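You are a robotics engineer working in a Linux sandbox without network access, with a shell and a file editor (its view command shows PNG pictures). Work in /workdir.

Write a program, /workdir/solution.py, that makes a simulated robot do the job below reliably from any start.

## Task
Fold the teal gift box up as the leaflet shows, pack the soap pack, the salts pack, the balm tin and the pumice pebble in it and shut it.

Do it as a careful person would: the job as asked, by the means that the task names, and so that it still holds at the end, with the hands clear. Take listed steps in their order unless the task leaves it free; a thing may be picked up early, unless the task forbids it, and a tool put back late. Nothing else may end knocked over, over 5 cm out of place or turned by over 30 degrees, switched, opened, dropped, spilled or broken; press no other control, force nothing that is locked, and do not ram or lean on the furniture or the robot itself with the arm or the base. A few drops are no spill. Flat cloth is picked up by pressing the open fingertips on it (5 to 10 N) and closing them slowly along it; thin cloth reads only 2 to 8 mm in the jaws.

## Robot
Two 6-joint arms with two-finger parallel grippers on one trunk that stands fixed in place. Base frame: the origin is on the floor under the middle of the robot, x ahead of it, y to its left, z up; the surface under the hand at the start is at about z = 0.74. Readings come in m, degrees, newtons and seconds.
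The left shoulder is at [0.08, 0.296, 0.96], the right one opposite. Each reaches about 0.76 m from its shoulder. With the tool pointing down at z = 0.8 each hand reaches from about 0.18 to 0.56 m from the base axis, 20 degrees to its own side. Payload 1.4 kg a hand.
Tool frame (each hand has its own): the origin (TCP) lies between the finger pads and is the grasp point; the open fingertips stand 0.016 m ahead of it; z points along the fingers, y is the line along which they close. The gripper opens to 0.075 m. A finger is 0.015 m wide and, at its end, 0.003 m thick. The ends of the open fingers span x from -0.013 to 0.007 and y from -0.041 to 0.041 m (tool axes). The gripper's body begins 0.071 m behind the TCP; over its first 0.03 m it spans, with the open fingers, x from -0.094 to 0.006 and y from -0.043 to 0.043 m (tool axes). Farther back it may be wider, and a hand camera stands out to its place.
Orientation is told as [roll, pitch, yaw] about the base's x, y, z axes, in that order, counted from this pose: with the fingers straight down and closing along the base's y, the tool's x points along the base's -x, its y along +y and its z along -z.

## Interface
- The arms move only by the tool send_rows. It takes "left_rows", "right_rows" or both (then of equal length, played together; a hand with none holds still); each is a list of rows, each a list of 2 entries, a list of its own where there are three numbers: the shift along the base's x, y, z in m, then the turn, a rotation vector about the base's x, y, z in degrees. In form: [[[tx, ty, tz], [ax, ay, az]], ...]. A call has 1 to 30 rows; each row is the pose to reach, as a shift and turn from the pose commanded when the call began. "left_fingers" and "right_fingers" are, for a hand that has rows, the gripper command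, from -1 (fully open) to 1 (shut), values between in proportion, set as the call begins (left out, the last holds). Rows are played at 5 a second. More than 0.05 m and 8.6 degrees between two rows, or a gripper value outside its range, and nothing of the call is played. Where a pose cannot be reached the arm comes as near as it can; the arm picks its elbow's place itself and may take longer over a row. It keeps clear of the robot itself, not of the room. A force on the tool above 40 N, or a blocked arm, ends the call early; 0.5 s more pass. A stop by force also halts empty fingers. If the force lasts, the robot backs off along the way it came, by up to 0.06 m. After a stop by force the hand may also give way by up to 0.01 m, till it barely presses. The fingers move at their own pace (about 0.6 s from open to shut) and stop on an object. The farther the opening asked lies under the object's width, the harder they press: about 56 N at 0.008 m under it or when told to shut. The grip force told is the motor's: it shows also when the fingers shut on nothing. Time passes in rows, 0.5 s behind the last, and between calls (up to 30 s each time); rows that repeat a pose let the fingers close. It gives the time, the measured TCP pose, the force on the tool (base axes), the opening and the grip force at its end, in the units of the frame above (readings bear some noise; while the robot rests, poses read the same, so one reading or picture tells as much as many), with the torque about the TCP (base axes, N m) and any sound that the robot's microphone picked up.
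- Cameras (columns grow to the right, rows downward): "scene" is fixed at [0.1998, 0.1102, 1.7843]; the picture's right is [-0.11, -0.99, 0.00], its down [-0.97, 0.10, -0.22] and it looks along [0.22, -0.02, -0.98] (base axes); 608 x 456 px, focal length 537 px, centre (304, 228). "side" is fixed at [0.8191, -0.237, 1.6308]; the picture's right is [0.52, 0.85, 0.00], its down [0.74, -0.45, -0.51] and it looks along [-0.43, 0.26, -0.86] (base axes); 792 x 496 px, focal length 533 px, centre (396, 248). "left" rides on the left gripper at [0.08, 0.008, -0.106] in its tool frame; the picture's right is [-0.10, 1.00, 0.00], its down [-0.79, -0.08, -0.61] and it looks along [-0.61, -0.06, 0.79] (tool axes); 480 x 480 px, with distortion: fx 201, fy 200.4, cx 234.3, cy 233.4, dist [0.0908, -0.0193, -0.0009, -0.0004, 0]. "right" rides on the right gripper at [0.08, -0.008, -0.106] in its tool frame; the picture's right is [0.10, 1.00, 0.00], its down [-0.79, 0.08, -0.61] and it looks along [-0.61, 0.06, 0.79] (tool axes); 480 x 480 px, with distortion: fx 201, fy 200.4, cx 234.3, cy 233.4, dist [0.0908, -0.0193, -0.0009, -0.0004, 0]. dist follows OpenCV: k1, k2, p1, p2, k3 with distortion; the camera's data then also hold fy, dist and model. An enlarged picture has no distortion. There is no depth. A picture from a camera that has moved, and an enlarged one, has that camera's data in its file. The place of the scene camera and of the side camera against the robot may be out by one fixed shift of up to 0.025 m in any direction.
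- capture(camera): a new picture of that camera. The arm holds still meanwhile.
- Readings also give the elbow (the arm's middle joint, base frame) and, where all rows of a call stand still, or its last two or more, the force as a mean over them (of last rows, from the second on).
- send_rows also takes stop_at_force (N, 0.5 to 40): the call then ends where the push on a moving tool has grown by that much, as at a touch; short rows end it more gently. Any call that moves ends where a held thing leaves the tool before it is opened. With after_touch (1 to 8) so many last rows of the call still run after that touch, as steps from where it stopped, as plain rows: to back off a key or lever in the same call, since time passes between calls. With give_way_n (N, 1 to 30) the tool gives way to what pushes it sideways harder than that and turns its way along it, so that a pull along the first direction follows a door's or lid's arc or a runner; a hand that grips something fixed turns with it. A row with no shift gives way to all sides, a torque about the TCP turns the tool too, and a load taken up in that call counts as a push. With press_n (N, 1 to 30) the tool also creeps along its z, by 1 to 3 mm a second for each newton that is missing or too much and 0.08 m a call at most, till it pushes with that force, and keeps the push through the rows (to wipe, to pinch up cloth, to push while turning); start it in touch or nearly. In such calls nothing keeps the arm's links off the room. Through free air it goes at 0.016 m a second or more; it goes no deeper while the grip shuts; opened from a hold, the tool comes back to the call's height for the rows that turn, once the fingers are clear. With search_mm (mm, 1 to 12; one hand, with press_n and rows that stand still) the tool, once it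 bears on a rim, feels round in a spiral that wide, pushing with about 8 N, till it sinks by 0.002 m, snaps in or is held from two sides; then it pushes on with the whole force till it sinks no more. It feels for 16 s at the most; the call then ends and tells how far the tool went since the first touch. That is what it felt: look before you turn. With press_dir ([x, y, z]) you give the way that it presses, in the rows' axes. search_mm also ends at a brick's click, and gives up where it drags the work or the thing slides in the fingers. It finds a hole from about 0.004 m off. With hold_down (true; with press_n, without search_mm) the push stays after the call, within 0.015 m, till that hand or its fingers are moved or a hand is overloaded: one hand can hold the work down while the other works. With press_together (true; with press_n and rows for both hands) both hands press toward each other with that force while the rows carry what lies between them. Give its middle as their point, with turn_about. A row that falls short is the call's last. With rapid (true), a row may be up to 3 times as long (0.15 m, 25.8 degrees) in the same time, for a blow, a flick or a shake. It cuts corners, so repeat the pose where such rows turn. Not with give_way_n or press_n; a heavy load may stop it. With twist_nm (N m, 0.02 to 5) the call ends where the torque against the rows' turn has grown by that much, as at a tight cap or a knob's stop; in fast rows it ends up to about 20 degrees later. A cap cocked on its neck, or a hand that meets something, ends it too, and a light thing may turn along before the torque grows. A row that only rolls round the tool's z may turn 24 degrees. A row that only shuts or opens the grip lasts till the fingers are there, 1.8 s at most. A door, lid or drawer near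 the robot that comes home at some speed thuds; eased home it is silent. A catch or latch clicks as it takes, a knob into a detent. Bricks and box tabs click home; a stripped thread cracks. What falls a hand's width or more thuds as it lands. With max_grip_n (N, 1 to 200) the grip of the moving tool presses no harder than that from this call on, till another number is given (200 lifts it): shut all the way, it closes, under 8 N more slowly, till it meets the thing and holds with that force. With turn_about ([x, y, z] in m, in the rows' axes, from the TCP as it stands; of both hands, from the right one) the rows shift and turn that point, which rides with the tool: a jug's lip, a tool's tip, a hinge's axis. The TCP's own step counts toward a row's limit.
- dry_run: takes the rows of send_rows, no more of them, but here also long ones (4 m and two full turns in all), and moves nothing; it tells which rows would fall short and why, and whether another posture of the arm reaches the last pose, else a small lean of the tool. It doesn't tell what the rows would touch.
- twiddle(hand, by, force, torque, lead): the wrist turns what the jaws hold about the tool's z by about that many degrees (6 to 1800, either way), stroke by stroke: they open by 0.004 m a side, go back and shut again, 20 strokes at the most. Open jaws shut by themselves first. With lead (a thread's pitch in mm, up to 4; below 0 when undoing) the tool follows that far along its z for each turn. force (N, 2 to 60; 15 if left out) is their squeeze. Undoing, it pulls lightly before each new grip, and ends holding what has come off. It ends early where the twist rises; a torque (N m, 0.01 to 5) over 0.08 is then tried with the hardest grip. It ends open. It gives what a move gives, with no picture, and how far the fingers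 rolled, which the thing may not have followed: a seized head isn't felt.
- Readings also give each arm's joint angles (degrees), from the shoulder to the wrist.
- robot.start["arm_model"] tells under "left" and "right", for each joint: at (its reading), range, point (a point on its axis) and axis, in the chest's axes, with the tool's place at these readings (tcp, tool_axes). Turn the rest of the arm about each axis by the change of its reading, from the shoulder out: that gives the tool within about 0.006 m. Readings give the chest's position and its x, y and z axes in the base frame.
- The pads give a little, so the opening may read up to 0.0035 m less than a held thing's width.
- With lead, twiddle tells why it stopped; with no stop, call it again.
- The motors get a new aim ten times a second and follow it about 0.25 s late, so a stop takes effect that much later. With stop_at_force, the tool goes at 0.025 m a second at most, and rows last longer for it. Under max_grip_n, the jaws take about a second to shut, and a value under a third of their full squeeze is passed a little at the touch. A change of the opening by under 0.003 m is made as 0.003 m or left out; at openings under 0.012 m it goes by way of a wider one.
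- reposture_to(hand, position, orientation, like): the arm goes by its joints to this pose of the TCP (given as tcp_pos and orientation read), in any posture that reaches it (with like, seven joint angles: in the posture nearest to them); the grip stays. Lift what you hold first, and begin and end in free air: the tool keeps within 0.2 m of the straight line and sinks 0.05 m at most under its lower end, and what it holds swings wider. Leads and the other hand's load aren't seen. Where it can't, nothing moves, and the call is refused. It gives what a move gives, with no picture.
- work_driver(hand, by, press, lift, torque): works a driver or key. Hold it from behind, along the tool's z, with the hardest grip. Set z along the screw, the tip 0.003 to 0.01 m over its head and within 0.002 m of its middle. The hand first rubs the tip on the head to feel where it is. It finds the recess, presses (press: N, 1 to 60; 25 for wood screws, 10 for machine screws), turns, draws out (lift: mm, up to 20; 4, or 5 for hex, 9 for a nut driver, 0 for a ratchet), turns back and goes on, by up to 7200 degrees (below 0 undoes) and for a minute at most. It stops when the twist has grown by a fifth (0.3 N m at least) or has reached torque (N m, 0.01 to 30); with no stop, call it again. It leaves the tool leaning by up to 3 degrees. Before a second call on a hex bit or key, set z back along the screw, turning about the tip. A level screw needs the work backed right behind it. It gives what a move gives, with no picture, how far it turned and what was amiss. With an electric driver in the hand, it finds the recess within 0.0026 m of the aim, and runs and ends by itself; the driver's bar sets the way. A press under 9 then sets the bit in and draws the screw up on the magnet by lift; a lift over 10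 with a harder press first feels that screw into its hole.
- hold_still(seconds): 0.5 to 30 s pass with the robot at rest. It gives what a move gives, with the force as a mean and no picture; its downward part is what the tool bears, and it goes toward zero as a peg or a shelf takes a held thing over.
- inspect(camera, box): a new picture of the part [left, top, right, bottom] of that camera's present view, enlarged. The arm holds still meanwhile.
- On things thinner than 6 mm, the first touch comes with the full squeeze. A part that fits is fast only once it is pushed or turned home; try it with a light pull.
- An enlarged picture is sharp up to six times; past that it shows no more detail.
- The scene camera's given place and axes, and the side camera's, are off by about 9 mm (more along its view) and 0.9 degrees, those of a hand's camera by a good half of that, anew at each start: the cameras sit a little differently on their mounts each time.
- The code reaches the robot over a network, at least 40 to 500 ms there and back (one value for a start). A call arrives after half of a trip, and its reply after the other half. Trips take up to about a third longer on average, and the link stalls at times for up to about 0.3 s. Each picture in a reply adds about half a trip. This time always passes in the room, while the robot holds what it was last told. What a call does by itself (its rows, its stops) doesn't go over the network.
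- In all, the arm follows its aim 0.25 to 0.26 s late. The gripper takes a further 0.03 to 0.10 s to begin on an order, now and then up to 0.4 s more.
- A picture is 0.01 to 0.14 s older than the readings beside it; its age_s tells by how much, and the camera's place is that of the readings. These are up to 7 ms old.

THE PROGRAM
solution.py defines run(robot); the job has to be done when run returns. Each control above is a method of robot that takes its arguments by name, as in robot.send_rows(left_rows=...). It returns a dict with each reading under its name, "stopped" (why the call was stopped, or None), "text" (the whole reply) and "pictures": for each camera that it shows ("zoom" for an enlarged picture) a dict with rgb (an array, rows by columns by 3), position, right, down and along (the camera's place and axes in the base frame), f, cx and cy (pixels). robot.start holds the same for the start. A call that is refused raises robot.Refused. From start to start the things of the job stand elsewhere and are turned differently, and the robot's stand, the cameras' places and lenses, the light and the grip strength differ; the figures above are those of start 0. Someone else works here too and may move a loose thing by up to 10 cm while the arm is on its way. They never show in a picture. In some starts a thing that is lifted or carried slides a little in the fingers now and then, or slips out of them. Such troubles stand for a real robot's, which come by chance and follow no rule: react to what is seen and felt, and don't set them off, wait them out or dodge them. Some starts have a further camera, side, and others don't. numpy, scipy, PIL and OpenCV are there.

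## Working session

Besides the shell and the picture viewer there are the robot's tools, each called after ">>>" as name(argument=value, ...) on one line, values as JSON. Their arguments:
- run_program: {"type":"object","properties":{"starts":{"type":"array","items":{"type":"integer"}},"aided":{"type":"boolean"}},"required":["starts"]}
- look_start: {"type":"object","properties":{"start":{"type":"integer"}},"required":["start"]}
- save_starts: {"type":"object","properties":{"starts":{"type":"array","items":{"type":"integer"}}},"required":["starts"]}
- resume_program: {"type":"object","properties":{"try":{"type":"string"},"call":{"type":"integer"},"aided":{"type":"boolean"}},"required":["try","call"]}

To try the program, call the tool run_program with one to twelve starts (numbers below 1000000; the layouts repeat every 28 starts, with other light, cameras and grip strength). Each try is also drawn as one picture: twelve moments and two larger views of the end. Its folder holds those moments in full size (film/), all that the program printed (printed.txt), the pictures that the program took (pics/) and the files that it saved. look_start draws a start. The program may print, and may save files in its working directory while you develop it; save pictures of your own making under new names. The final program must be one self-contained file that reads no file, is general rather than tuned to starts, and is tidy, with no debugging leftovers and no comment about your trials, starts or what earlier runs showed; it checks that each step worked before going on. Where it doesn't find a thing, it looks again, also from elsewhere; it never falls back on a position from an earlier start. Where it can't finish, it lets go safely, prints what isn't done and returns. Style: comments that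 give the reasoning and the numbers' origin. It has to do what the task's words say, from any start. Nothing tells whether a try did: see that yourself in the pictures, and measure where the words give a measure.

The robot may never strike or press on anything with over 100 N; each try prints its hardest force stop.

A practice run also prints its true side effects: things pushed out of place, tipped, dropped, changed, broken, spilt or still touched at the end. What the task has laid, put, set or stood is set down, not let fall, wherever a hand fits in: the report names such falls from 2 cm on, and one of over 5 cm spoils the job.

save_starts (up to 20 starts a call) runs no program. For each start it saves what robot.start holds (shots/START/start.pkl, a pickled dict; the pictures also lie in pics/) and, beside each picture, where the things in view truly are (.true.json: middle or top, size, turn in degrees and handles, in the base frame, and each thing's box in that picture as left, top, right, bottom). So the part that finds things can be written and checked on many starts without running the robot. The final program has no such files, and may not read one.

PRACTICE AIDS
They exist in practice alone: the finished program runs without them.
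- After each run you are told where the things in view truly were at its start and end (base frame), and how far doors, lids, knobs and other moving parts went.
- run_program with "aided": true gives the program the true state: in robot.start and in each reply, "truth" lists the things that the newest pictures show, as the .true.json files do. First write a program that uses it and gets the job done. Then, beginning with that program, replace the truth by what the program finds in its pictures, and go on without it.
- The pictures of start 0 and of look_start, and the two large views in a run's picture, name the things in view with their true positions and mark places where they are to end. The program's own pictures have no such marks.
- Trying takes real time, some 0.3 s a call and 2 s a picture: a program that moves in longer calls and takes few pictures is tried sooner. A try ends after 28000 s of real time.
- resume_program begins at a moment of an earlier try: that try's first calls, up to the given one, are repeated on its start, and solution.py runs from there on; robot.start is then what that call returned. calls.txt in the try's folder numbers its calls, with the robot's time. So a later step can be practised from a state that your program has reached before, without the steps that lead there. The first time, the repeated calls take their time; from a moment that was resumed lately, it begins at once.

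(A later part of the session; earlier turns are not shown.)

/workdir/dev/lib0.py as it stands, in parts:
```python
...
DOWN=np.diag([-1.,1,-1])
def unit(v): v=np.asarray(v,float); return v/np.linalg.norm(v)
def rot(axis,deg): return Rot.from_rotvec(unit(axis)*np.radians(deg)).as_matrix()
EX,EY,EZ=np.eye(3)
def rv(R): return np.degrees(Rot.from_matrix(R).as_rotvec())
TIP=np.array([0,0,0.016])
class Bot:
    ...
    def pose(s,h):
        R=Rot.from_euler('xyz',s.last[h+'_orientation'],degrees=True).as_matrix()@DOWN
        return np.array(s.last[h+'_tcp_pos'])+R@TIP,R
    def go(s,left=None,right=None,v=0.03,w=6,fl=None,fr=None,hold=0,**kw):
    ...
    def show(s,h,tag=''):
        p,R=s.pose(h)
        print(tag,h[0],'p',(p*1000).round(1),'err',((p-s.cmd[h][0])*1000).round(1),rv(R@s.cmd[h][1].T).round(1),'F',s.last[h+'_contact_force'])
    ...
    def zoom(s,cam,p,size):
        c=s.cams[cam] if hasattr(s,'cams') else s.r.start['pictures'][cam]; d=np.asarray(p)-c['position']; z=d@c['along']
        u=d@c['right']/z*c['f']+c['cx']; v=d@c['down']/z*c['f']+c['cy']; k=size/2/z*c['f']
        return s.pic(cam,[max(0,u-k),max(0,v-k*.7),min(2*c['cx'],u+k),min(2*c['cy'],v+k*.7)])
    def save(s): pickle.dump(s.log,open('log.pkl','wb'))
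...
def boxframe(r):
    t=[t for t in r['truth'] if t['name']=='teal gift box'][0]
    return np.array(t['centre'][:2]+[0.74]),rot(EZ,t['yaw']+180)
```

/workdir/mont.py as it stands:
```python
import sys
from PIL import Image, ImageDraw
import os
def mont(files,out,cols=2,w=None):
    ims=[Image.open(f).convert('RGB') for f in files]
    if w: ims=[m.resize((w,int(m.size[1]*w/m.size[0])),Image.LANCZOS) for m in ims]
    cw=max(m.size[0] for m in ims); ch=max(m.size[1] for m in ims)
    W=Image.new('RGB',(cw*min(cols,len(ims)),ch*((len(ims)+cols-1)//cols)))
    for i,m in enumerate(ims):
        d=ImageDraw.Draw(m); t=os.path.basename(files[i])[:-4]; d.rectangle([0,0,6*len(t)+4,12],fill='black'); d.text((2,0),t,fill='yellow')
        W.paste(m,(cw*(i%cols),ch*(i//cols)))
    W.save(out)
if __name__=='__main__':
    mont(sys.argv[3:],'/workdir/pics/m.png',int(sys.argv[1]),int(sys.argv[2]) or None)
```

View /workdir/pics/m.png

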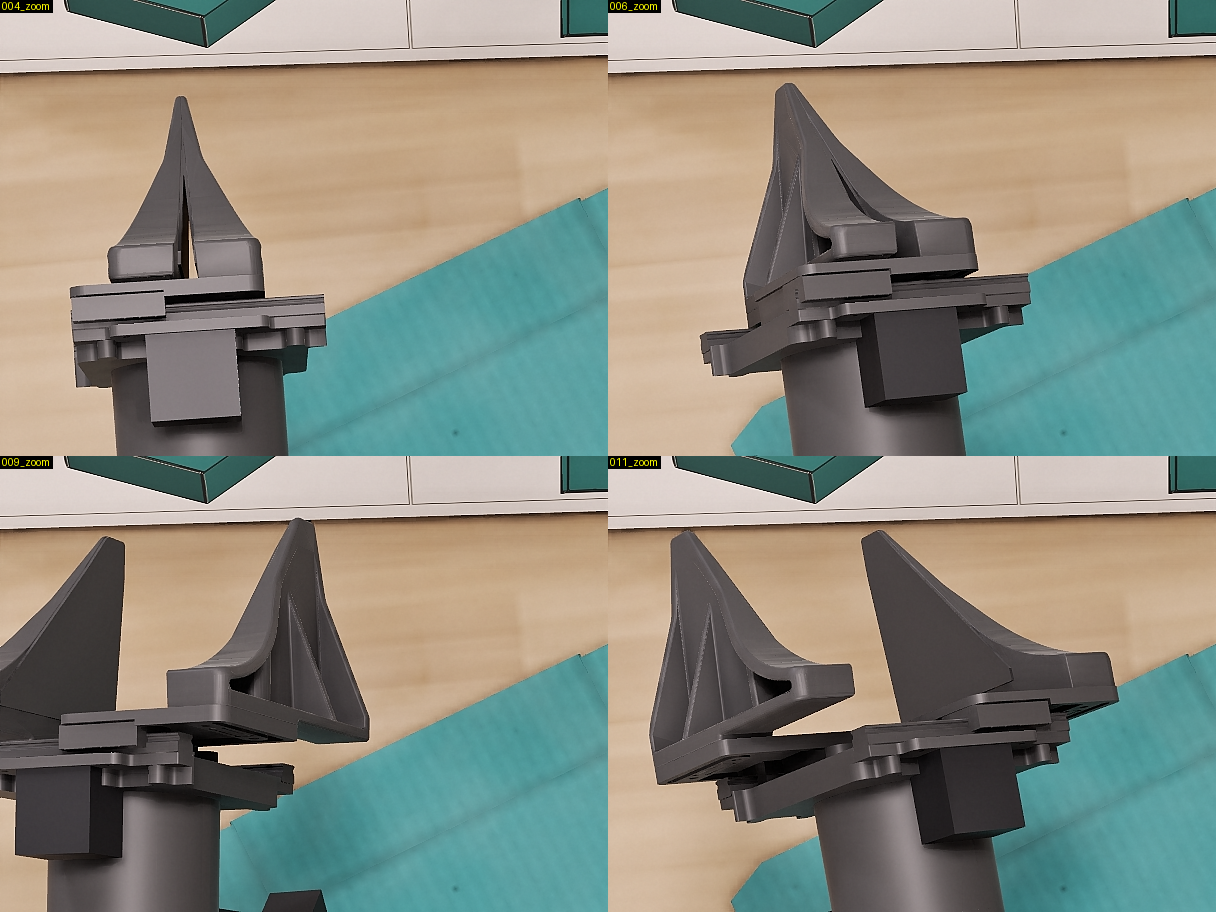

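```bash
cd /workdir; cat > dev/kin.py <<'E'
class Kin:
    def __init__(s,m,chest):
        k=[0,1,3,4,5,6]
        s.at=np.array(m['at'])[k]; s.rng=np.array(m['range'])[k]
        s.pt=np.array(m['point'])[k]+chest; s.ax=np.array([unit(m['axis'][i]) for i in k])
        R=Rot.from_matrix(np.array(m['tool_axes']).T).as_matrix()
        s.R0=R; s.p0=np.array(m['tcp'])+chest+R@TIP
        t=np.linalg.lstsq(np.column_stack([s.ax[4],-s.ax[5]]),s.pt[5]-s.pt[4],rcond=None)[0]
        W=s.pt[4]+t[0]*s.ax[4]; s.wrist=R.T@(W-s.p0)
        s.out=np.cross(s.ax[1],EZ); s.az0=np.degrees(np.arctan2(s.out[1],s.out[0]))
        pl=np.array([[(p-s.pt[0])@s.out,p[2]] for p in (s.pt[1],s.pt[2],s.pt[3],W)])
        s.sh=pl[0]; d=np.diff(pl,axis=0); s.L=np.linalg.norm(d,axis=1); a=np.degrees(np.arctan2(d[:,0],d[:,1]))
        s.off=(a-np.cumsum(s.at[1:4])+180)%360-180
        s.sg=np.sign(s.ax[0][2]); s.s5=np.sign(s.ax[4]@s.out); s.s6=np.sign(s.ax[5]@R[:,2])
    def fk(s,q):
        p,R=s.p0,s.R0
        for i in range(5,-1,-1):
            M=rot(s.ax[i],q[i]-s.at[i]); p=s.pt[i]+M@(p-s.pt[i]); R=M@R
        return p,R
    def ik(s,p,R):
        W=p+R@s.wrist; d=W-s.pt[0]; az=np.arctan2(d[1],d[0]); o=np.array([np.cos(az),np.sin(az),0]); n=np.cross(EZ,o)
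        z=R[:,2]; a=np.arctan2(z@o,z[2])%(2*np.pi); lean=np.arcsin(z@n)
        u=np.array([d@o,W[2]])-s.sh-s.L[2]*np.array([np.sin(a),np.cos(a)]); r=np.linalg.norm(u)
        c=(r*r-s.L[0]**2-s.L[1]**2)/(2*s.L[0]*s.L[1]); e=np.arccos(np.clip(c,-1,1))
        a2=np.arctan2(u[0],u[1])-np.arctan2(s.L[1]*np.sin(e),s.L[0]+s.L[1]*np.cos(e))
        ab=np.degrees([a2,a2+e,a])-s.off
        x0=o*np.cos(a)-EZ*np.sin(a)
        roll=np.arctan2(np.cross(x0,R[:,0])@z,x0@R[:,0])
        return np.array([s.sg*np.degrees(az),ab[0],ab[1]-ab[0],ab[2]-ab[1],90+s.s5*np.degrees(lean),s.s6*np.degrees(roll)])
E
cat > dev/a1.py <<'E'
exec(open('dev/lib0.py').read()); exec(open('dev/kin.py').read())
st=pickle.load(open('shots/0/start.pkl','rb')); log=pickle.load(open('runs/004_start0/log.pkl','rb'))
K={h:Kin(st['arm_model'][h],np.array(st['chest position'])) for h in('left','right')}
for h,k in K.items(): print(k.L,k.off,k.wrist,k.sh,k.sg,k.s5,k.s6,k.ik(*k.fk([10,20,80,30,60,50])))
np.set_printoptions(precision=2)
for i,(t,c,r) in enumerate(log):
    if t=='go' and i in(1,3): print([l for l in r['text'].split('\n') if not l.startswith(('left_','right_','chest'))])
    if t=='go' and i>38:
        k=K['right']; q=np.array(r['right_joint angles'])[[0,1,3,4,5,6]]; qc=k.ik(*c['right'])
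        p,R=k.fk(q)
        print(r['clock'],q,q-qc,(p-R@TIP-r['right_tcp_pos'])*1000)
E
python3 dev/a1.py; python3 mont.py 3 0 runs/004_start0/pics/0{54,56,59,62,70,82}_right.png
```

```text
[0.2639 0.2522 0.074 ] [ -0.0053 -13.766   -0.0216] [-0.044   0.     -0.1823] [0.02   0.9601] -1.0 1.0 -1.0 [ 9.9985 20.0068 79.9842 30.0296 60.0001 50.0035]
[0.264  0.2523 0.074 ] [ -0.0138 -13.7623   0.0394] [-0.044  -0.     -0.1823] [0.02   0.9601] 1.0 -1.0 1.0 [ 9.9967 19.9897 80.0247 29.944  60.0015 49.9956]
['clock: 8.1', 'left hand out of reach, approached as far as the arm can: row 18 (row 18: joint 4 at its end (1 is at the shoulder); short by 0.015 m and 4.0 degrees)', "left joints allow a turn about the tool's z of: [30.0, -20.0]"]
['clock: 10.2', 'left hand out of reach, approached as far as the arm can: row 4 (row 4: joint 4 at its end (1 is at the shoulder); short by 0.002 m and 3.0 degrees)', "left joints allow a turn about the tool's z of: [10.0, -50.0]"]
86.6 [ 59.4  32.1  89.7  29.9 113.9 -25.5] [-0.31 -0.81  0.09  1.53 -1.12  0.83] [0.19 0.5  0.82]
90.3 [ 42.5  49.8  81.3  18.7  64.7 -76.3] [ 0.11 -1.44  1.75 -1.29  0.89  0.91] [-0.18 -0.   -0.67]
95.8 [51.1 33.2 82.9 36.1 88.6 39. ] [-0.51  1.63  1.27 -0.98 -0.68 -0.8 ] [-0.05  0.19 -0.07]
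101.2 [ 52.6  51.8  62.8  43.2  94.  -62.8] [-0.34 -1.45 -1.03  1.12 -0.9   0.83] [-0.23  0.35  0.04]
107.7 [43.8 46.1 67.8 64.2 79.2 66.8] [ 0.42  2.33 -1.33  1.04  0.99 -0.78] [-0.22  0.11 -0.25]
110.2 [30.3 55.6 37.7 82.  73.2 58.7] [-0.04 -1.14  0.24 -0.21  1.27  0.71] [ 0.37 -0.18  0.32]
113.5 [ 45.4  24.7  87.9  47.3 101.5  43.5] [-0.15  1.51 -0.72  0.74 -1.06  0.88] [ 0.19  0.03 -0.29]
116.8 [33.8 45.8 77.3 42.6 86.3 -8.8] [ 0.17 -0.86  0.61 -0.43  0.82  0.73] [ 0.06  0.15 -0.15]
119.4 [ 37.   48.2  68.1  46.1  73.8 -23.6] [-0.33 -1.51  1.27 -1.12  0.91  0.81] [ 0.36 -0.09 -0.21]
123.9 [25.6 43.1 78.5 41.3 69.3 44.8] [ 0.2   1.91 -0.65  0.77  0.76 -0.77] [-0.21  0.29  0.08]
129.9 [ 57.1  42.9  91.   16.7  96.4 -46.7] [-0.25 -0.54 -0.93  1.26 -0.84  0.71] [ 0.41 -0.14 -0.03]
132.6 [ 56.7  29.3 114.7  14.5 104.  -24.3] [ 0.24  1.65 -1.02  0.5  -1.02 -0.58] [0.52 0.16 0.45]
136.3 [33.2 49.9 45.4 76.8 96.9 11.5] [-0.01 -1.39  1.   -0.81  0.8  -0.94] [ 0.04 -0.1   0.09]
141.1 [ 59.3  61.8  29.1  76.4 102.4 -49.3] [-0.01 -1.19  0.32  0.73 -0.98  0.75] [0.3  0.01 0.76]
146.8 [-47.3  -0.8  97.6  82.1  90.7 -46.3] [ 0.12 -1.19  1.56 -1.44  0.7   1.12] [ 0.18 -0.14  0.19]
```

View /workdir/pics/m.png

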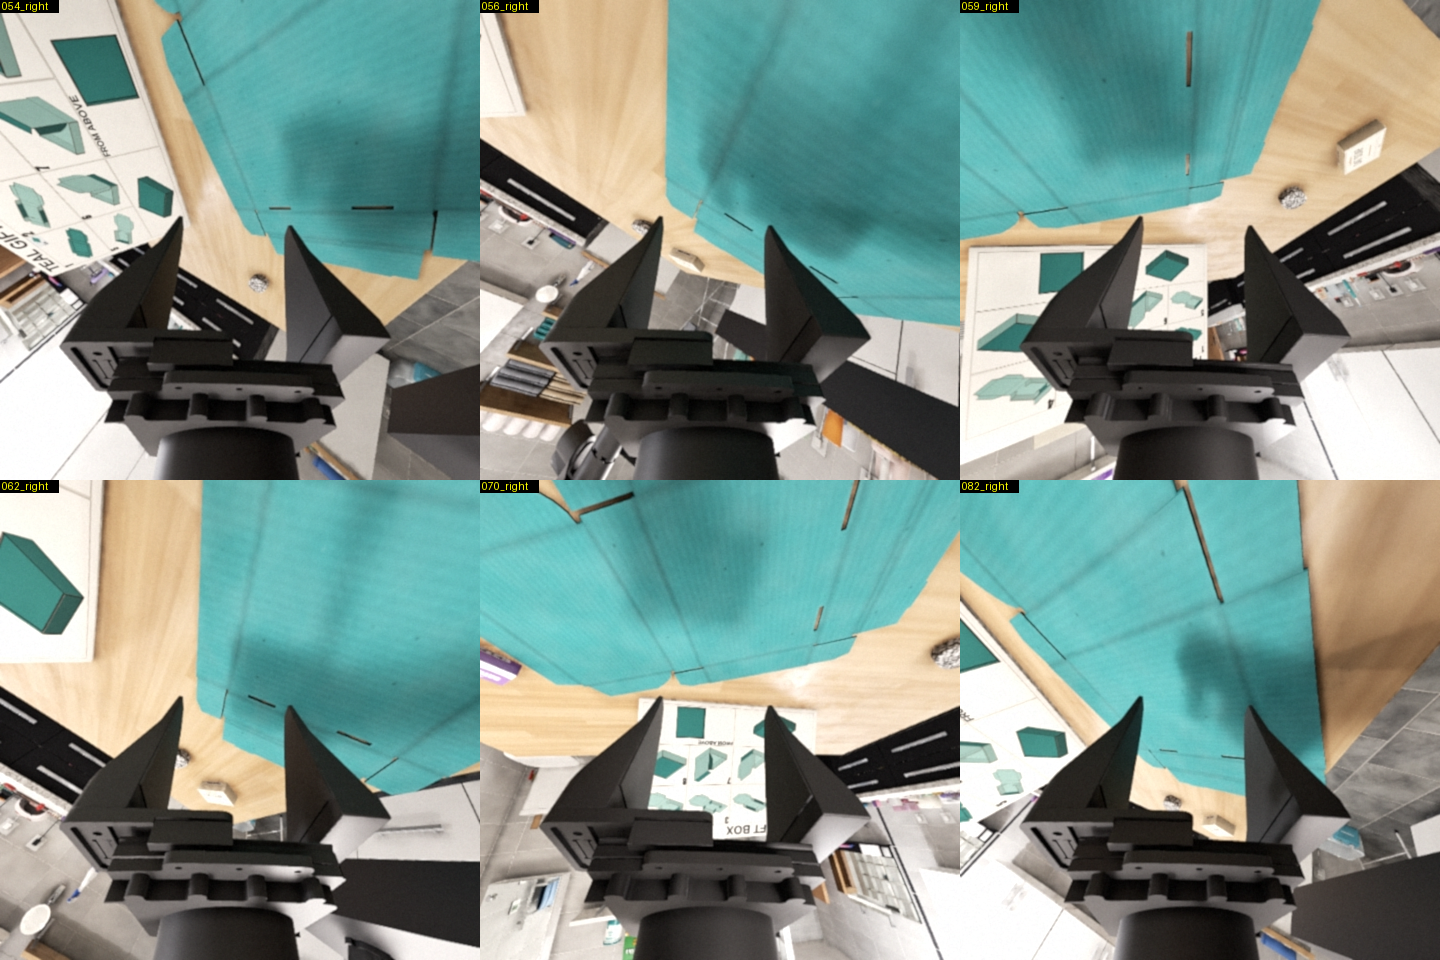

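```bash
cd /workdir; cat > dev/a2.py <<'E'
import numpy as np,cv2
np.set_printoptions(precision=1,suppress=True,linewidth=200)
src=np.array([(334,157),(329,653),(774,162),(769,656),(1315,177),(1310,651)],'f4')
dst=np.array([(101.5,91.5),(-101.5,91.5),(101.5,-91.5),(-101.5,-91.5),(97,-312.6),(-97,-312.6)],'f4')
H,_=cv2.findHomography(src,dst)
for n,p in dict(side=[(338,42),(772,45),(331,766),(761,771)],fe=[(196,148),(196,69),(241,45),(338,45),(338,150),(189,658),(188,736),(234,762),(331,763)],be=[(904,153),(905,75),(860,50),(772,48),(897,666),(896,744),(851,768)],fw=[(212,153),(208,655)],inner=[(88,170),(205,164),(82,634),(205,643)],tabs=[(79,227),(78,304),(76,498),(75,575)],slots=[(341,223),(353,313),(337,494),(349,585)],wing=[(910,172),(1019,78),(1264,80),(1298,175),(903,648),(1010,744),(1255,747),(1291,653)],flap=[(1318,190),(1413,218),(1408,609),(1312,638)]).items():
    print(n,cv2.perspectiveTransform(np.array([p],'f4'),H)[0].astype(float).round(1).tolist())
E
python3 dev/a2.py
cat > dev/e2.py <<'E'
def run(robot):
    b=Bot(robot); A=np.array
    b.go(left=(A([.2,.5,1.]),DOWN),right=(A([.2,-.5,1.]),DOWN))
    C,B=boxframe(robot.start)
    for X,Y in ((100,140),(100,-130),(100,-290)):
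        b.zoom('scene',C+B@A([X,Y,0])/1000,0.2)
    c=robot.start['pictures']['scene']
    for f,roll in ((1,0),(1,90),(-1,90),(-1,0)):
            p=A([.66,.25,1.0]); view=unit(p-A([.04,0,0])-c['position'])
            o=unit([1,0,-0.]); o=unit(o-view*(view@o))
            p=A([.42,-.02,.95]); view=unit(p-c['position']); o=unit([.5,-1,0])
            z=unit(o-view*(view@o)); R=np.column_stack([view,np.cross(z,view),z])@rot(EZ,roll)
            K=Kin(robot.start['arm_model']['left'],A(robot.start['chest position'])); print(K.ik(p,R))
            b.go(left=(p,R),fl=f,hold=3); b.show('left')
            b.zoom('scene',p-z*0.07,0.26)
    b.save()
E
cat dev/lib0.py dev/kin.py dev/e2.py > solution.py
```

```text
side [[149.5, 90.0], [149.2, -89.7], [-148.7, 89.9], [-148.4, -88.2]]
fe [[105.4, 148.7], [138.0, 149.1], [148.0, 130.4], [148.2, 90.0], [105.0, 89.6], [-104.9, 149.6], [-137.0, 149.6], [-147.5, 130.3], [-147.4, 89.9]]
be [[105.3, -144.5], [137.2, -144.6], [147.3, -125.9], [148.0, -89.7], [-104.7, -143.8], [-136.7, -143.7], [-146.7, -125.3]]
fw [[103.4, 142.1], [-103.5, 141.6]]
inner [[96.1, 193.8], [98.9, 144.9], [-95.5, 194.3], [-98.6, 142.9]]
tabs [[72.5, 197.3], [40.7, 197.4], [-39.4, 197.4], [-71.2, 197.5]]
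slots [[75.0, 88.0], [38.0, 82.7], [-36.6, 88.6], [-74.0, 83.2]]
wing [[97.5, -147.0], [136.3, -191.4], [136.0, -291.6], [97.4, -305.9], [-97.3, -146.2], [-136.1, -190.5], [-136.0, -290.8], [-97.5, -305.1]]
flap [[91.3, -314.1], [80.2, -352.9], [-79.0, -352.6], [-91.3, -313.6]]
```

>>> run_program(starts=[0], aided=true)

```text
start 0: the program ran to its end; ended at 19 s after 12 calls; force stops 0; side effects: none; picture: runs/005_start0/film.png
truly, at the start (base frame, m): teal gift box middle [0.386, 0.062, 0.741], turned -159.0 degrees; soap pack middle [0.326, 0.433, 0.751], turned -120.0 degrees; teal gift box inside top [0.387, 0.061, 0.743], turned -159.0 degrees; salts pack middle [0.531, -0.302, 0.751], turned -141.0 degrees; balm tin middle [0.316, -0.292, 0.75], turned 1.0 degrees; pumice pebble middle [0.446, 0.416, 0.751], turned 67.0 degrees; teal gift box inner wall middle [0.325, 0.221, 0.741], turned to 0.0 degrees (shut 90.0, open 0.0); teal gift box right back ear middle [0.311, -0.091, 0.741], turned to 0.0 degrees (shut 90.0, open 0.0); teal gift box wall top middle [0.335, 0.196, 0.741], turned to -0.0 degrees (shut 90.0, open 0.0); teal gift box front wall middle [0.344, 0.17, 0.741], turned to -0.0 degrees (shut 90.0, open 0.0); teal gift box right lid wing middle [0.361, -0.194, 0.741], turned to 0.0 degrees (shut 90.0, open 0.0); teal gift box back wall middle [0.428, -0.046, 0.741], turned to -0.0 degrees (shut 90.0, open 0.0); teal gift box right side middle [0.269, 0.017, 0.741], turned to 0.0 degrees (shut 90.0, open 0.0); teal gift box left front ear middle [0.461, 0.217, 0.741], turned to -0.0 degrees (shut 90.0, open 0.0); teal gift box right front ear middle [0.227, 0.126, 0.741], turned to -0.0 degrees (shut 90.0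, open 0.0); teal gift box lid middle [0.468, -0.149, 0.741], turned to 0.0 degrees (shut 90.0, open 0.0)
truly, at the end (base frame, m): teal gift box middle [0.386, 0.062, 0.741], turned -159.0 degrees; soap pack middle [0.326, 0.433, 0.751], turned -120.0 degrees; teal gift box inside top [0.387, 0.061, 0.743], turned -159.0 degrees; salts pack middle [0.531, -0.302, 0.751], turned -141.0 degrees; balm tin middle [0.316, -0.292, 0.75], turned 1.0 degrees; pumice pebble middle [0.446, 0.416, 0.751], turned 67.0 degrees; teal gift box back wall middle [0.428, -0.046, 0.741], turned to -0.0 degrees (shut 90.0, open 0.0); teal gift box right side middle [0.269, 0.017, 0.741], turned to 0.0 degrees (shut 90.0, open 0.0); teal gift box left side middle [0.503, 0.107, 0.741], turned to 0.0 degrees (shut 90.0, open 0.0); teal gift box front wall middle [0.344, 0.17, 0.741], turned to -0.0 degrees (shut 90.0, open 0.0); teal gift box right back ear middle [0.311, -0.091, 0.741], turned to 0.0 degrees (shut 90.0, open 0.0); teal gift box left back ear middle [0.545, 0.0, 0.741], turned to 0.0 degrees (shut 90.0, open 0.0); teal gift box wall top middle [0.335, 0.196, 0.741], turned to -0.0 degrees (shut 90.0, open 0.0); teal gift box right front ear middle [0.227, 0.126, 0.741], turned to -0.0 degrees (shut 90.0, open 0.0); teal gift box left front ear middle [0.461, 0.217, 0.741], turned to -0.0 degrees (shut 90.0, open 0.0); teal gift box inner wall middle [0.325, 0.221, 0.741], turned to 0.0 degrees (shut 90.0, open 0.0)
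truly, parts that move: teal gift box inner wall turns from 90 (shut) to 0 (open) degrees: 0 at the start, 0 to 0 on the way, 0 at the end; teal gift box right back ear turns from 90 (shut) to 0 (open) degrees: 0 at the start, 0 to 0 on the way, 0 at the end; teal gift box wall top turns from 90 (shut) to 0 (open) degrees: -0 at the start, -0 to -0 on the way, -0 at the end; teal gift box front wall turns from 90 (shut) to 0 (open) degrees: -0 at the start, -0 to -0 on the way, -0 at the end; teal gift box right lid wing turns from 90 (shut) to 0 (open) degrees: 0 at the start, 0 to 0 on the way, 0 at the end; teal gift box back wall turns from 90 (shut) to 0 (open) degrees: -0 at the start, -0 to -0 on the way, -0 at the end; teal gift box right side turns from 90 (shut) to 0 (open) degrees: 0 at the start, 0 to 0 on the way, 0 at the end; teal gift box left front ear turns from 90 (shut) to 0 (open) degrees: -0 at the start, -0 to -0 on the way, -0 at the end
[  28.8453   37.5018  141.4936 -106.3813   54.3054    0.6315]
 l p [392.5  37.9 940.5] err [-27.5  57.9  -9.5] [ 7.8 12.7  5.3] F [-2.0, 3.0, 3.3]
[  35.6261   49.9877  140.8828 -117.0099   60.7984  -91.6877]
 l p [396.4  34.1 950.9] err [-23.6  54.1   0.9] [-35.1  84.6  -8.5] F [1.5, 1.9, -1.9]
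[  35.6261   49.9877  140.8828 -117.0099   60.7984  -91.6877]
 l p [397.2  34.5 951.2] err [-22.8  54.5   1.2] [-35.1  84.1  -8.3] F [0.6, 0.7, -0.7]
[  28.8453   37.5018  141.4936 -106.3813   54.3054    0.6315]
 l p [391.4  28.8 957.9] err [-28.6  48.8   7.9] [-18.   73.9 -17.7] F [-4.5, -1.0, 4.6]
```

```bash
cd /workdir; R=runs/005_start0; ls $R/pics/*zoom.png; python3 mont.py 2 0 $(ls $R/pics/*zoom.png | tail -4)
```

```text
runs/005_start0/pics/002_zoom.png
runs/005_start0/pics/003_zoom.png
runs/005_start0/pics/004_zoom.png
runs/005_start0/pics/007_zoom.png
runs/005_start0/pics/009_zoom.png
runs/005_start0/pics/011_zoom.png
runs/005_start0/pics/014_zoom.png
```

View /workdir/pics/m.png

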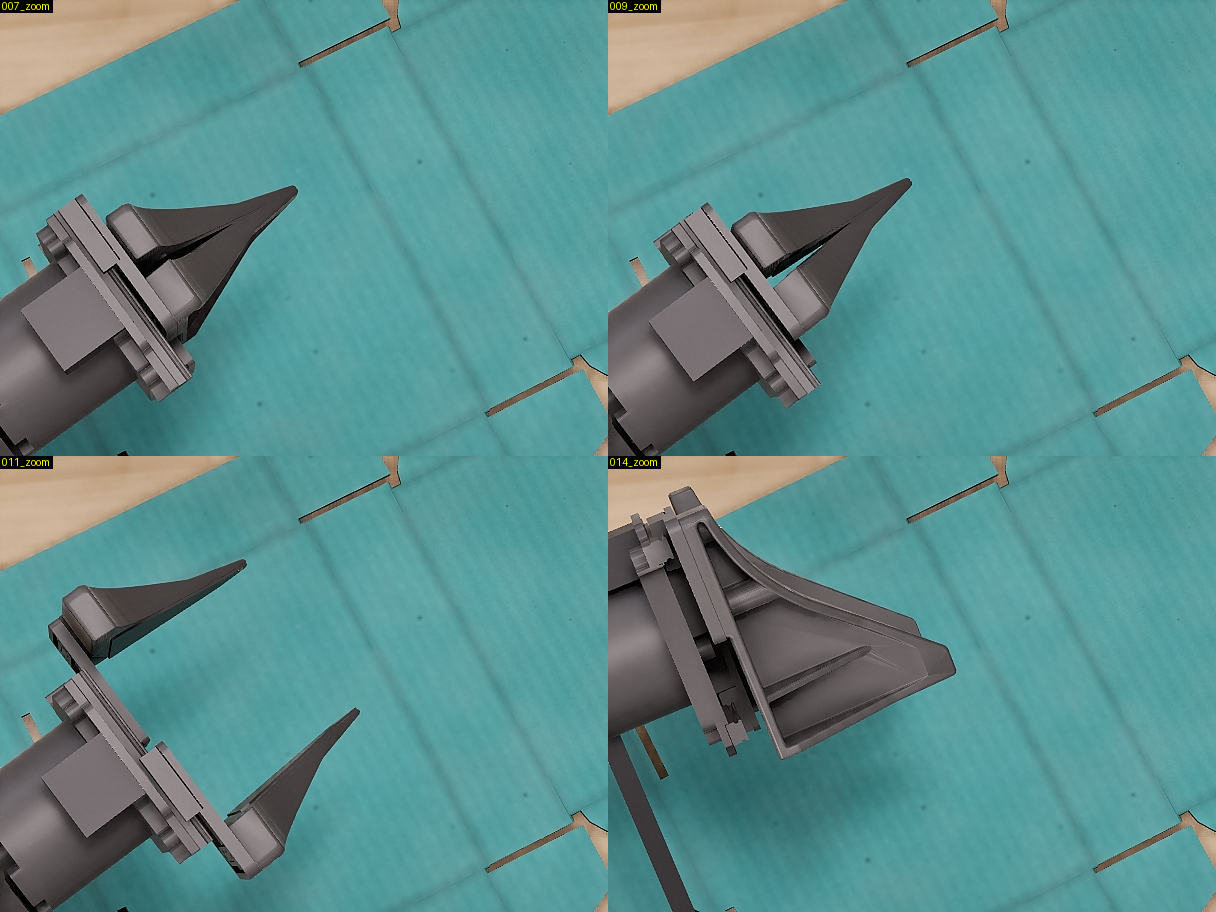

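```bash
cd /workdir
cat > dev/flat.py <<'E'
HALF=[(0,191),(40,191),(40,193.7),(72,193.7),(72,191),(96,191),(99,146.5),(99,139.5),(103.5,139.5),(105,146.8),(137.5,146.8),(148,128),(148,88.3),(149.5,88.3),(149.5,-88.3),(148,-88.3),(148,-124),(137.5,-142.7),(105,-142.7),(97.5,-145.5),(108,-149),(124,-167),(136.3,-190),(136.3,-291),(97.4,-305.5),(97,-312.6),(91.3,-313.5),(79.6,-352.4),(0,-352.4)]
def outline(step=6):
    P=[];N=[];I=[]
    for sg in (1,-1):
        for i,(a,b) in enumerate(zip(HALF,HALF[1:])):
            a=np.array(a,float);b=np.array(b,float);L=np.linalg.norm(b-a)
            if L<15: continue
            n=int((L-6)/step)+1; t=(b-a)/L
            for s in np.linspace(3,L-3,n):
                p=a+t*s; P.append([sg*p[0],p[1],3]); N.append([-t[1]*sg,t[0],0]); I.append(i)
    return np.array(P)/1000,np.array(N),np.array(I)
def camR(c): return Rot.from_matrix(np.column_stack([c['right'],c['down'],c['along']])).as_matrix()
def proj(c,Pc):
    z=np.maximum(Pc[...,2],1e-3); x=Pc[...,0]/z;y=Pc[...,1]/z
    if 'dist' in c and c['dist'] is not None:
        k1,k2,p1,p2,k3=c['dist']; r=np.minimum(x*x+y*y,3.5); g=1+k1*r+k2*r*r
        x,y=x*g+2*p1*x*y+p2*(r+2*x*x),y*g+p1*(r+2*y*y)+2*p2*x*y
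    return np.stack([x*c['f']+c['cx'],y*c.get('fy',c['f'])+c['cy']],-1)-0.5
def samp(im,uv): return cv2.remap(im,uv[...,0].astype('f4'),uv[...,1].astype('f4'),cv2.INTER_LINEAR,borderValue=np.nan)
from scipy.optimize import least_squares
def fitflat(c,C,B,pos,R):
    rgb=c['rgb'].astype('f4'); t=(rgb[...,1]+rgb[...,2])/2-rgb[...,0]; tn=t/(rgb.sum(-1)/3+20)
    P,N,I=outline(); P=P@B.T+C; N=N@B.T
    for w in (40,25,12,6,4,4):
        Pc=(P-pos)@R; uv=proj(c,Pc); T=np.cross(EZ,N); d=proj(c,(P+T*1e-3-pos)@R)-uv; n=np.stack([d[:,1],-d[:,0]],-1); n/=np.linalg.norm(n,axis=1)[:,None]+1e-9
        n*=np.sign(((proj(c,(P+N*1e-3-pos)@R)-uv)*n).sum(1))[:,None]
        s=np.arange(-w-3,w+3.1,.5); U=uv[:,None]+n[:,None]*s[:,None]; a=samp(t,U); an=samp(tn,U)
        g=a[:,4:-8]-a[:,8:-4]; ok=(an[:,:-12]>.15)&(an[:,12:]<-.08); G=np.where(ok,g,0); G=np.nan_to_num(G); k=G.argmax(1); ii=np.arange(len(k))
        good=(G[ii,k]>15)&(Pc[:,2]>.02)&(k>0)&(k<G.shape[1]-1)&(np.hypot(Pc[:,0],Pc[:,1])<1.7*Pc[:,2])
        k=np.clip(k,1,G.shape[1]-2); l,m,r=g[ii,k-1],g[ii,k],g[ii,k+1]; off=s[6:-6][k]+.5*np.nan_to_num(np.clip(.5*(l-r)/(l-2*m+r-1e-6),-1,1))
        tgt=(uv+n*off[:,None])[good]; ng=n[good]; Pg=P[good]
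        def f(x): return np.r_[((proj(c,(Pg-pos-x[:3]*1e-3)@(Rot.from_rotvec(x[3:]*.01).as_matrix()@R))-tgt)*ng).sum(1),x*(.3 if w>10 else .02)]
        o=least_squares(f,np.zeros(6),loss='soft_l1',f_scale=w/10)
        pos=pos+o.x[:3]*1e-3; R=Rot.from_rotvec(o.x[3:]*.01).as_matrix()@R
    return pos,R,good.sum(),np.std(o.fun[:-6]),np.sqrt(np.diag(np.linalg.inv(o.jac.T@o.jac))),I[good],o.fun[:-6]*Pc[good,2]/c['f']*1000
E
cat > dev/a3.py <<'E'
for f in 'lib0 kin flat'.split(): exec(open(f'dev/{f}.py').read())
st=pickle.load(open('shots/0/start.pkl','rb')); log=pickle.load(open('runs/004_start0/log.pkl','rb'))
K={h:Kin(st['arm_model'][h],np.array(st['chest position'])) for h in('left','right')}
np.set_printoptions(precision=1)
C,B=boxframe(log[0][2]); D=[]; res=[]
for i,(t,h,r) in enumerate(log):
    if t=='pic' and h!='scene':
        c=r['pictures'][h]; R0=camR(c); pos,R,n,sd,cov,I,e=fitflat(c,C,B,c['position'],R0); res+=list(zip(I,e))
        Rt=Rot.from_euler('xyz',r[h+'_orientation'],degrees=True).as_matrix()@DOWN; p=np.array(r[h+'_tcp_pos'])+Rt@TIP
        dR=R@R0.T; pt=pos+dR@(p-c['position']); q=np.array(r[h+'_joint angles'])[[0,1,3,4,5,6]]
        print(h[0],n,round(sd,2),'cov',cov.max().round(1),'tip',(pt-p)*1000,'rot',rv(dR),'toolframe',(pt-p)@Rt*1000,rv(dR)@Rt,q)
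        D.append((h,q,p,Rt,pt,dR@Rt,cov,np.array(r[h+'_contact_force']),np.array(r[h+'_moment'])))
pickle.dump(D,open('dev/D.pkl','wb'))
res=np.array(res)
for i in np.unique(res[:,0]): print(HALF[int(i)],(res[:,0]==i).sum(),np.median(res[res[:,0]==i,1]).round(2),end='; ')
E
python3 dev/a3.py
```

```text
Traceback (most recent call last):
  File "/workdir/dev/a3.py", line 9, in <module>
    Rt=Rot.from_euler('xyz',r[h+'_orientation'],degrees=True).as_matrix()@DOWN; p=np.array(r[h+'_tcp_pos'])+Rt@TIP
                            ~^^^^^^^^^^^^^^^^^^
KeyError: 'left_orientation'
```

```bash
cd /workdir; sed -i "s/        Rt=Rot.from_euler/        r=log[i-1][2]; Rt=Rot.from_euler/" dev/a3.py; echo "print(log[-2][2]['text'], log[-2][2].keys())" >> dev/a3.py; python3 dev/a3.py
```

```text
l 92 0.31 cov 4.7 tip [-4.6  6.4  0.2] rot [ 2.1  0.3 -1.7] toolframe [-5.1  5.9 -1.1] [-0.6 -1.4  2.2] [ 42.8  37.8  92.8  39.8 103.1 116.4]
l 122 0.28 cov 1.9 tip [1.8 7.4 1.5] rot [ 2.3  1.5 -1. ] toolframe [ 4.7  6.1 -0.4] [0.5 2.1 2. ] [ 43.6  20.1 110.   24.7 111.  -16.6]
l 113 0.2 cov 3.0 tip [-2.6 12.6 -0.2] rot [ 1.8  0.9 -1.6] toolframe [-0.8 12.8  0.1] [-1.3  0.5  2.2] [ 44.8  63.9  21.1  83.6 105.7  58.6]
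l 73 0.26 cov 1.7 tip [-0.3  7.4  0.4] rot [ 1.9  0.9 -1.8] toolframe [-3.6  6.5 -0.5] [-1.8  0.1  2. ] [40.2 35.1 99.6 36.9 95.6 70.4]
l 114 0.18 cov 3.4 tip [-4.   6.8 -5.3] rot [ 2.1  0.6 -1.5] toolframe [0.  9.5 0.4] [-1.5  0.3  2.1] [ 37.4  11.5 108.5  25.2  94.7  71.9]
l 126 0.39 cov 1.4 tip [ 2.5 10.  -0.8] rot [ 1.7  1.  -1.1] toolframe [ 0.4 10.2 -1.3] [-0.8  1.7  1.2] [36.4 32.7 99.3 22.7 87.9 19.7]
l 180 0.31 cov 1.2 tip [-1.7  2.7  2.2] rot [ 1.4  1.3 -1.5] toolframe [ 1.6  2.2 -2.8] [-0.8  1.6  1.6] [28.5 20.1 92.6 54.6 89.3 19.6]
l 120 0.33 cov 1.8 tip [ 1.   7.4 -2.4] rot [ 1.4  0.8 -1.1] toolframe [-3.9  6.5 -1.9] [-1.7  0.8  0.8] [ 28.   27.2 107.4  16.7  67.2  58.2]
l 167 0.25 cov 2.0 tip [4.  5.8 4.6] rot [ 1.8  1.4 -1. ] toolframe [ 1.8  7.8 -2.3] [0.1 1.8 1.7] [ 47.   21.1  96.7  56.3 108.2  -6.1]
l 129 0.33 cov 1.5 tip [ 3.1  8.3 -0.6] rot [ 2.   0.8 -1.3] toolframe [ 6.3  5.5 -3. ] [0.6 2.2 1. ] [ 44.2  28.6  95.6  32.3  74.6 -24. ]
l 140 0.58 cov 1.0 tip [-1.   5.5 -1.1] rot [ 1.9  0.4 -1. ] toolframe [-1.8  5.2 -1.5] [-2.  -0.1  1. ] [ 35.1  34.3 102.1  21.8  73.6  67.2]
l 100 0.43 cov 3.6 tip [-0.4 -0.6  1.5] rot [ 1.5  1.9 -1. ] toolframe [ 0.7  0.  -1.5] [-2.  -1.1  1.2] [ 28.    8.9 125.8  33.1  93.3 113.8]
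l 100 0.36 cov 3.7 tip [-0.5 -1.2  1.1] rot [ 1.6  1.9 -1.1] toolframe [ 1.2  0.3 -1.1] [-2.  -1.3  1.4] [ 26.8   7.3 127.4  31.9  93.3 116.9]
l 105 0.21 cov 2.7 tip [-3.   7.1 -1.2] rot [ 1.7  0.4 -1.2] toolframe [-3.9  6.7 -0.7] [-1.3 -0.7  1.5] [31.5 27.4 89.9 45.3 91.3 84.8]
r 97 0.37 cov 5.3 tip [-0.8 -6.2 -2.8] rot [-1.2 -1.5  1.5] toolframe [6.8 0.7 0.8] [ 1.2 -0.2 -2.1] [ 59.4  32.1  89.7  29.9 113.9 -25.5]
r 67 0.16 cov 4.4 tip [ 6.  -2.  -2.3] rot [-0.8 -2.1  1.6] toolframe [ 6.  -3.   0.8] [ 0.1  0.9 -2.6] [ 42.5  49.8  81.3  18.7  64.7 -76.3]
r 103 0.19 cov 5.2 tip [ -5.2   0.1 -11.8] rot [-0.7 -2.6  1.2] toolframe [ 8.9 -2.2  9. ] [ 0.6 -1.9 -2.3] [51.1 33.2 82.9 36.1 88.6 39. ]
r 73 0.17 cov 5.2 tip [ 6.8 -5.8  0.3] rot [-1.1 -1.2  1.7] toolframe [ 8.1 -3.8  0.2] [ 0.4  0.8 -2.1] [ 52.6  51.8  62.8  43.2  94.  -62.8]
r 175 0.4 cov 0.8 tip [-7.7 -1.  -3.9] rot [ 0.4 -1.4  2.7] toolframe [ 6.  -4.4  4.5] [-0.5 -0.9 -2.9] [43.8 46.1 67.8 64.2 79.2 66.8]
r 144 0.43 cov 2.3 tip [-5.   0.1 -2.6] rot [ 0.2 -1.6  2. ] toolframe [ 3.9 -2.9  2.9] [-0.4 -0.9 -2.4] [30.3 55.6 37.7 82.  73.2 58.7]
r 130 0.27 cov 2.3 tip [-3.6 -2.1 -6. ] rot [-0.7 -0.6  2.1] toolframe [ 5.5 -2.6  3.9] [-0.1 -0.4 -2.2] [ 45.4  24.7  87.9  47.3 101.5  43.5]
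r 86 0.16 cov 6.8 tip [-11.   -3.7   0.2] rot [-1.2 -1.9  0.8] toolframe [10.2  4.9 -2.8] [ 1.9 -0.5 -1.4] [33.8 45.8 77.3 42.6 86.3 -8.8]
r 102 0.33 cov 3.7 tip [-4.8 -5.7 -1.9] rot [-0.9 -2.5  1.1] toolframe [ 7.5  1.6 -0.8] [ 2.  -0.1 -2.1] [ 37.   48.2  68.1  46.1  73.8 -23.6]
r 89 0.22 cov 2.2 tip [-8.6  1.4 -5.6] rot [-0.5 -2.2  2. ] toolframe [ 8.5 -3.5  4.8] [-0.1 -1.1 -2.8] [25.6 43.1 78.5 41.3 69.3 44.8]
r 68 0.09 cov 6.3 tip [ 4.6 -8.5 -1. ] rot [-1.  -1.4  1.3] toolframe [ 9.3 -2.6 -0.5] [ 0.7  0.6 -2. ] [ 57.1  42.9  91.   16.7  96.4 -46.7]
r 115 0.34 cov 1.7 tip [ 1. -5. -5.] rot [-0.6 -1.1  2.5] toolframe [ 5.8 -0.3  4.1] [ 0.6 -0.6 -2.6] [ 56.7  29.3 114.7  14.5 104.  -24.3]
r 125 0.24 cov 2.5 tip [-4.9 -2.8 -2.9] rot [-0.5 -0.7  2.3] toolframe [ 5.9 -0.7  2. ] [ 0.3 -0.7 -2.3] [33.2 49.9 45.4 76.8 96.9 11.5]
r 98 0.19 cov 4.0 tip [ 8.1 -6.5 -1. ] rot [-0.4 -0.1  2.2] toolframe [ 8.6 -5.2  2.9] [ 0.  -0.2 -2.2] [ 59.3  61.8  29.1  76.4 102.4 -49.3]
(0, 191) 158 -0.08; (40, 193.7) 120 -0.12; (72, 191) 102 -0.05; (96, 191) 200 0.09; (105, 146.8) 143 -0.02; (137.5, 146.8) 62 0.24; (148, 128) 121 0.22; (149.5, 88.3) 854 0.02; (148, -88.3) 154 0.46; (148, -124) 87 0.07; (137.5, -142.7) 150 -0.74; (108, -149) 121 -0.39; (124, -167) 108 -0.18; (136.3, -190) 307 -0.11; (136.3, -291) 102 0.0; (91.3, -313.5) 105 -0.18; (79.6, -352.4) 259 0.07; taken dict_keys(['stopped', 'text', 'taken', 'truth', 'pictures'])
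```

```bash
cd /workdir; sed -i 's/np.sqrt(np.diag(np.linalg.inv(o.jac.T@o.jac)))/np.linalg.inv(o.jac.T@o.jac)/' dev/flat.py
sed -i "s/D.append((h,q,p,Rt,pt,dR@Rt,cov,/D.append((h,q,p,Rt,c['position'],R0,pos,R,cov,/" dev/a3.py; python3 dev/a3.py >/dev/null
cat > dev/a4.py <<'E'
for f in 'lib0 kin flat'.split(): exec(open(f'dev/{f}.py').read())
st=pickle.load(open('shots/0/start.pkl','rb')); D=pickle.load(open('dev/D.pkl','rb'))
K={h:Kin(st['arm_model'][h],np.array(st['chest position'])) for h in('left','right')}
np.set_printoptions(precision=1)
def axes(k,q):
    M=np.eye(3);t=np.zeros(3);A=[];P=[];Ms=[]
    for i in range(6):
        a=M@k.ax[i];p=M@k.pt[i]+t;A.append(a);P.append(p);Ms.append(M)
        r=rot(a,q[i]-k.at[i]);M=r@M;t=p+r@(t-p)
    return np.array(A),np.array(P),Ms
for h in K:
  k=K[h]
  for use in ('j','jg','jgb','jgs','jgB','jgt','jgsB'):
    rows=[];rhs=[];raw=[]
    for hh,q,p,Rt,c0,R0,pos,R,cov,F,Mo in D:
        if hh!=h: continue
        A,P,Ms=axes(k,q); J=np.vstack([np.cross(A,c0-P).T*1000,A.T*100])*np.pi/180
        W=p+Rt@k.wrist
        ms=[(1,1.5,(P[1]+P[2])/2),(2,1.,(P[2]+P[3])/2),(3,.8,(P[3]+W)/2),(5,.7,W+Rt[:,2]*.08),(5,.05,c0)]
        g=np.array([sum(m*9.8*np.cross(c-P[i],-EZ)@A[i] for j,m,c in ms if j>=i) for i in range(6)])
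        tau=np.cross(A,p-Rt@TIP-P)@F+A@Mo
        cols=[J*2,np.block([[Rt*4,0*Rt],[0*Rt,Rt*.8]])]
        cols.append((J*g)[:,1:5]*[.2,.2,.5,.5]*('g' in use))
        cols.append(J*np.sign(tau)*.3*('b' in use))
        cols.append((J*np.tanh(g/.02))[:,3:]*.5*('s' in use))
        cols.append(np.hstack([np.vstack([np.eye(3)*3,np.zeros((3,3))]),np.vstack([np.cross(np.eye(3),c0-P[0]).T*1000,np.eye(3)*100])*np.pi/180])*('B' in use))
        cols.append(np.vstack([np.cross(Rt.T,c0-p).T*1000,Rt*100])*np.pi/180*2*('t' in use))
        X=np.hstack(cols); y=np.r_[(pos-c0)*1000,np.radians(rv(R@R0.T))*100]
        L=np.linalg.inv(np.linalg.cholesky(cov*.5+np.diag([.5,.5,.5,.15,.15,.15])**2)); rows.append(L@X);rhs.append(L@y); raw.append((X,y,p-c0))
    X=np.vstack(rows);y=np.concatenate(rhs); H=X.T@X+np.eye(X.shape[1]); x=np.linalg.solve(H,X.T@y)
    e=np.array([(y_-X_@x)[:3]+np.cross((y_-X_@x)[3:]*.01,d*1000) for X_,y_,d in raw])
    print(h,use,'chi',np.sum((y-X@x)**2).round(),'ev',(np.sum((y-X@x)**2)+x@x+np.linalg.slogdet(H)[1]).round(),len(y),'tip',e.std(0),x[x!=0])
E
python3 dev/a4.py
```

```text
left j chi 311.0 ev 387.0 84 tip [1.6 2.4 1. ] [-0.1  0.6 -0.9  1.2  0.2 -0.8  0.1  0.4 -0.6  0.2  0.1  0.2]
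left jg chi 264.0 ev 355.0 84 tip [1.5 2.3 0.8] [-0.2  0.7 -0.9  1.1  0.2 -0.8  0.3  0.4 -0.5  0.2 -0.   0.2 -0.1 -0.2  1.6 -0.4]
left jgb chi 207.0 ev 324.0 84 tip [1.7 1.8 0.8] [-0.2  0.8 -0.9  1.1  0.3 -0.8  0.3  0.4 -0.7  0.2  0.   0.1 -0.1 -0.3  1.6 -0.3  0.3  0.1 -0.2  0.2  0.4  0. ]
left jgs chi 227.0 ev 331.0 84 tip [1.6 2.1 0.8] [-0.2  0.8 -0.9  1.1  0.2 -0.8  0.3  0.4 -0.7  0.3 -0.1  0.2 -0.1 -0.2  1.5  2.   0.3 -0.6  0.2]
left jgB chi 181.0 ev 289.0 84 tip [1.6 2.1 0.7] [-0.1  0.7 -0.3  1.  -0.1 -0.7  0.3  0.5 -0.2  0.4 -0.3  0.1  0.  -0.   1.3  1.   1.8 -0.7  0.4 -0.  -1.2  0.1]
left jgt chi 264.0 ev 362.0 84 tip [1.5 2.3 0.8] [-0.2  0.7 -0.9  1.1  0.2 -0.4  0.2  0.5 -0.5  0.   0.1  0.1 -0.1 -0.2  1.6 -0.4  0.1 -0.   0.5]
left jgsB chi 168.0 ev 286.0 84 tip [1.7 2.  0.6] [-0.1  0.7 -0.3  0.9 -0.1 -0.7  0.3  0.5 -0.3  0.5 -0.3  0.1  0.  -0.   1.2  1.8  0.2 -0.2  0.3  1.8 -0.7  0.4 -0.  -1.1  0.1]
right j chi 214.0 ev 291.0 84 tip [2.8 2.  2.5] [ 0.1 -0.2  0.4 -0.4  0.3 -1.2  1.6 -0.6  0.6 -0.9 -0.2 -0.2]
right jg chi 191.0 ev 281.0 84 tip [2.8 1.9 2.3] [ 0.1 -0.1  0.1 -0.4  0.3 -1.2  1.6 -0.5  0.9 -0.9 -0.  -0.2 -0.2  0.8  0.1  1.3]
right jgb chi 177.0 ev 294.0 84 tip [3.  1.8 2.3] [ 0.1 -0.  -0.1 -0.4  0.3 -1.2  1.6 -0.5  0.8 -0.9 -0.  -0.2 -0.2  1.   0.   1.   0.1  0.1 -0.2  0.   0.3 -0. ]
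right jgs chi 185.0 ev 284.0 84 tip [2.9 1.9 2.3] [ 0.1 -0.1  0.1 -0.2  0.3 -1.2  1.6 -0.5  1.  -0.9 -0.  -0.2 -0.2  0.8  0.2  0.3 -1.   0.2  0. ]
right jgB chi 179.0 ev 285.0 84 tip [2.9 2.  2.2] [-0.  -0.4  0.3 -0.3  0.3 -1.2  1.5 -0.5  0.6 -0.9 -0.  -0.2 -0.1  0.5  0.1  1.3 -0.1  0.6 -1.4  0.1 -0.2 -0. ]
right jgt chi 191.0 ev 286.0 84 tip [2.8 1.9 2.3] [ 0.1 -0.1  0.1 -0.4  0.3 -0.6  1.5 -0.4  0.8  0.   0.5 -0.  -0.2  0.8  0.   1.3 -0.2 -0.1 -0.6]
right jgsB chi 170.0 ev 286.0 84 tip [2.9 2.  2.2] [-0.  -0.3  0.2  0.1  0.3 -1.2  1.5 -0.5  0.6 -0.9 -0.  -0.2 -0.1  0.6  0.4  0.6 -1.4  0.2  0.1 -0.2  0.7 -1.4  0.2 -0.2 -0. ]
```

```bash
cd /workdir; cat >> dev/kin.py <<'E'
    def axes(k,q):
        M=np.eye(3);t=np.zeros(3);A=[];P=[]
        for i in range(6):
            a=M@k.ax[i];p=M@k.pt[i]+t;A.append(a);P.append(p)
            r=rot(a,q[i]-k.at[i]);M=r@M;t=p+r@(t-p)
        return np.array(A),np.array(P)
E
cat > dev/e3.py <<'E'
def run(robot):
    b=Bot(robot); A=np.array
    K={h:Kin(robot.start['arm_model'][h],A(robot.start['chest position'])) for h in ('left','right')}
    q0=A([10,40,60,55,90,0.]); out=[]
    def step(dq,**kw):
        b.go(left=K['left'].fk(q0+dq),right=K['right'].fk(q0+dq),**kw); rec(dq)
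    def rec(dq):
        o=[]
        for h,k in K.items():
            q=A(b.last[h+'_joint angles'])[[0,1,3,4,5,6]]; a,P=k.axes(q)
            tau=np.cross(a,A(b.last[h+'_tcp_pos'])-P)@b.last[h+'_contact_force']+a@b.last[h+'_moment']
            o+=[q-q0-dq,tau]
        out.append(np.r_[b.last['clock'],dq,np.concatenate(o)])
    step(np.zeros(6))
    for i in range(2): b.last=robot.hold_still(seconds=2); rec(np.zeros(6))
    d=A([1,-1,1,1,1,1.])
    for x in list(np.arange(0.5,5.1,.5))+list(np.arange(4.5,-.1,-.5)): step(d*x)
    for v in (.002,.005,.02,.045):
        step(d*12,v=v,w=8); b.last=robot.hold_still(seconds=1); rec(d*12); step(d*0,v=v,w=8)
    np.save('o.npy',A(out))
E
cat dev/lib0.py dev/kin.py dev/e3.py > solution.py
```

```text
(no output)
```

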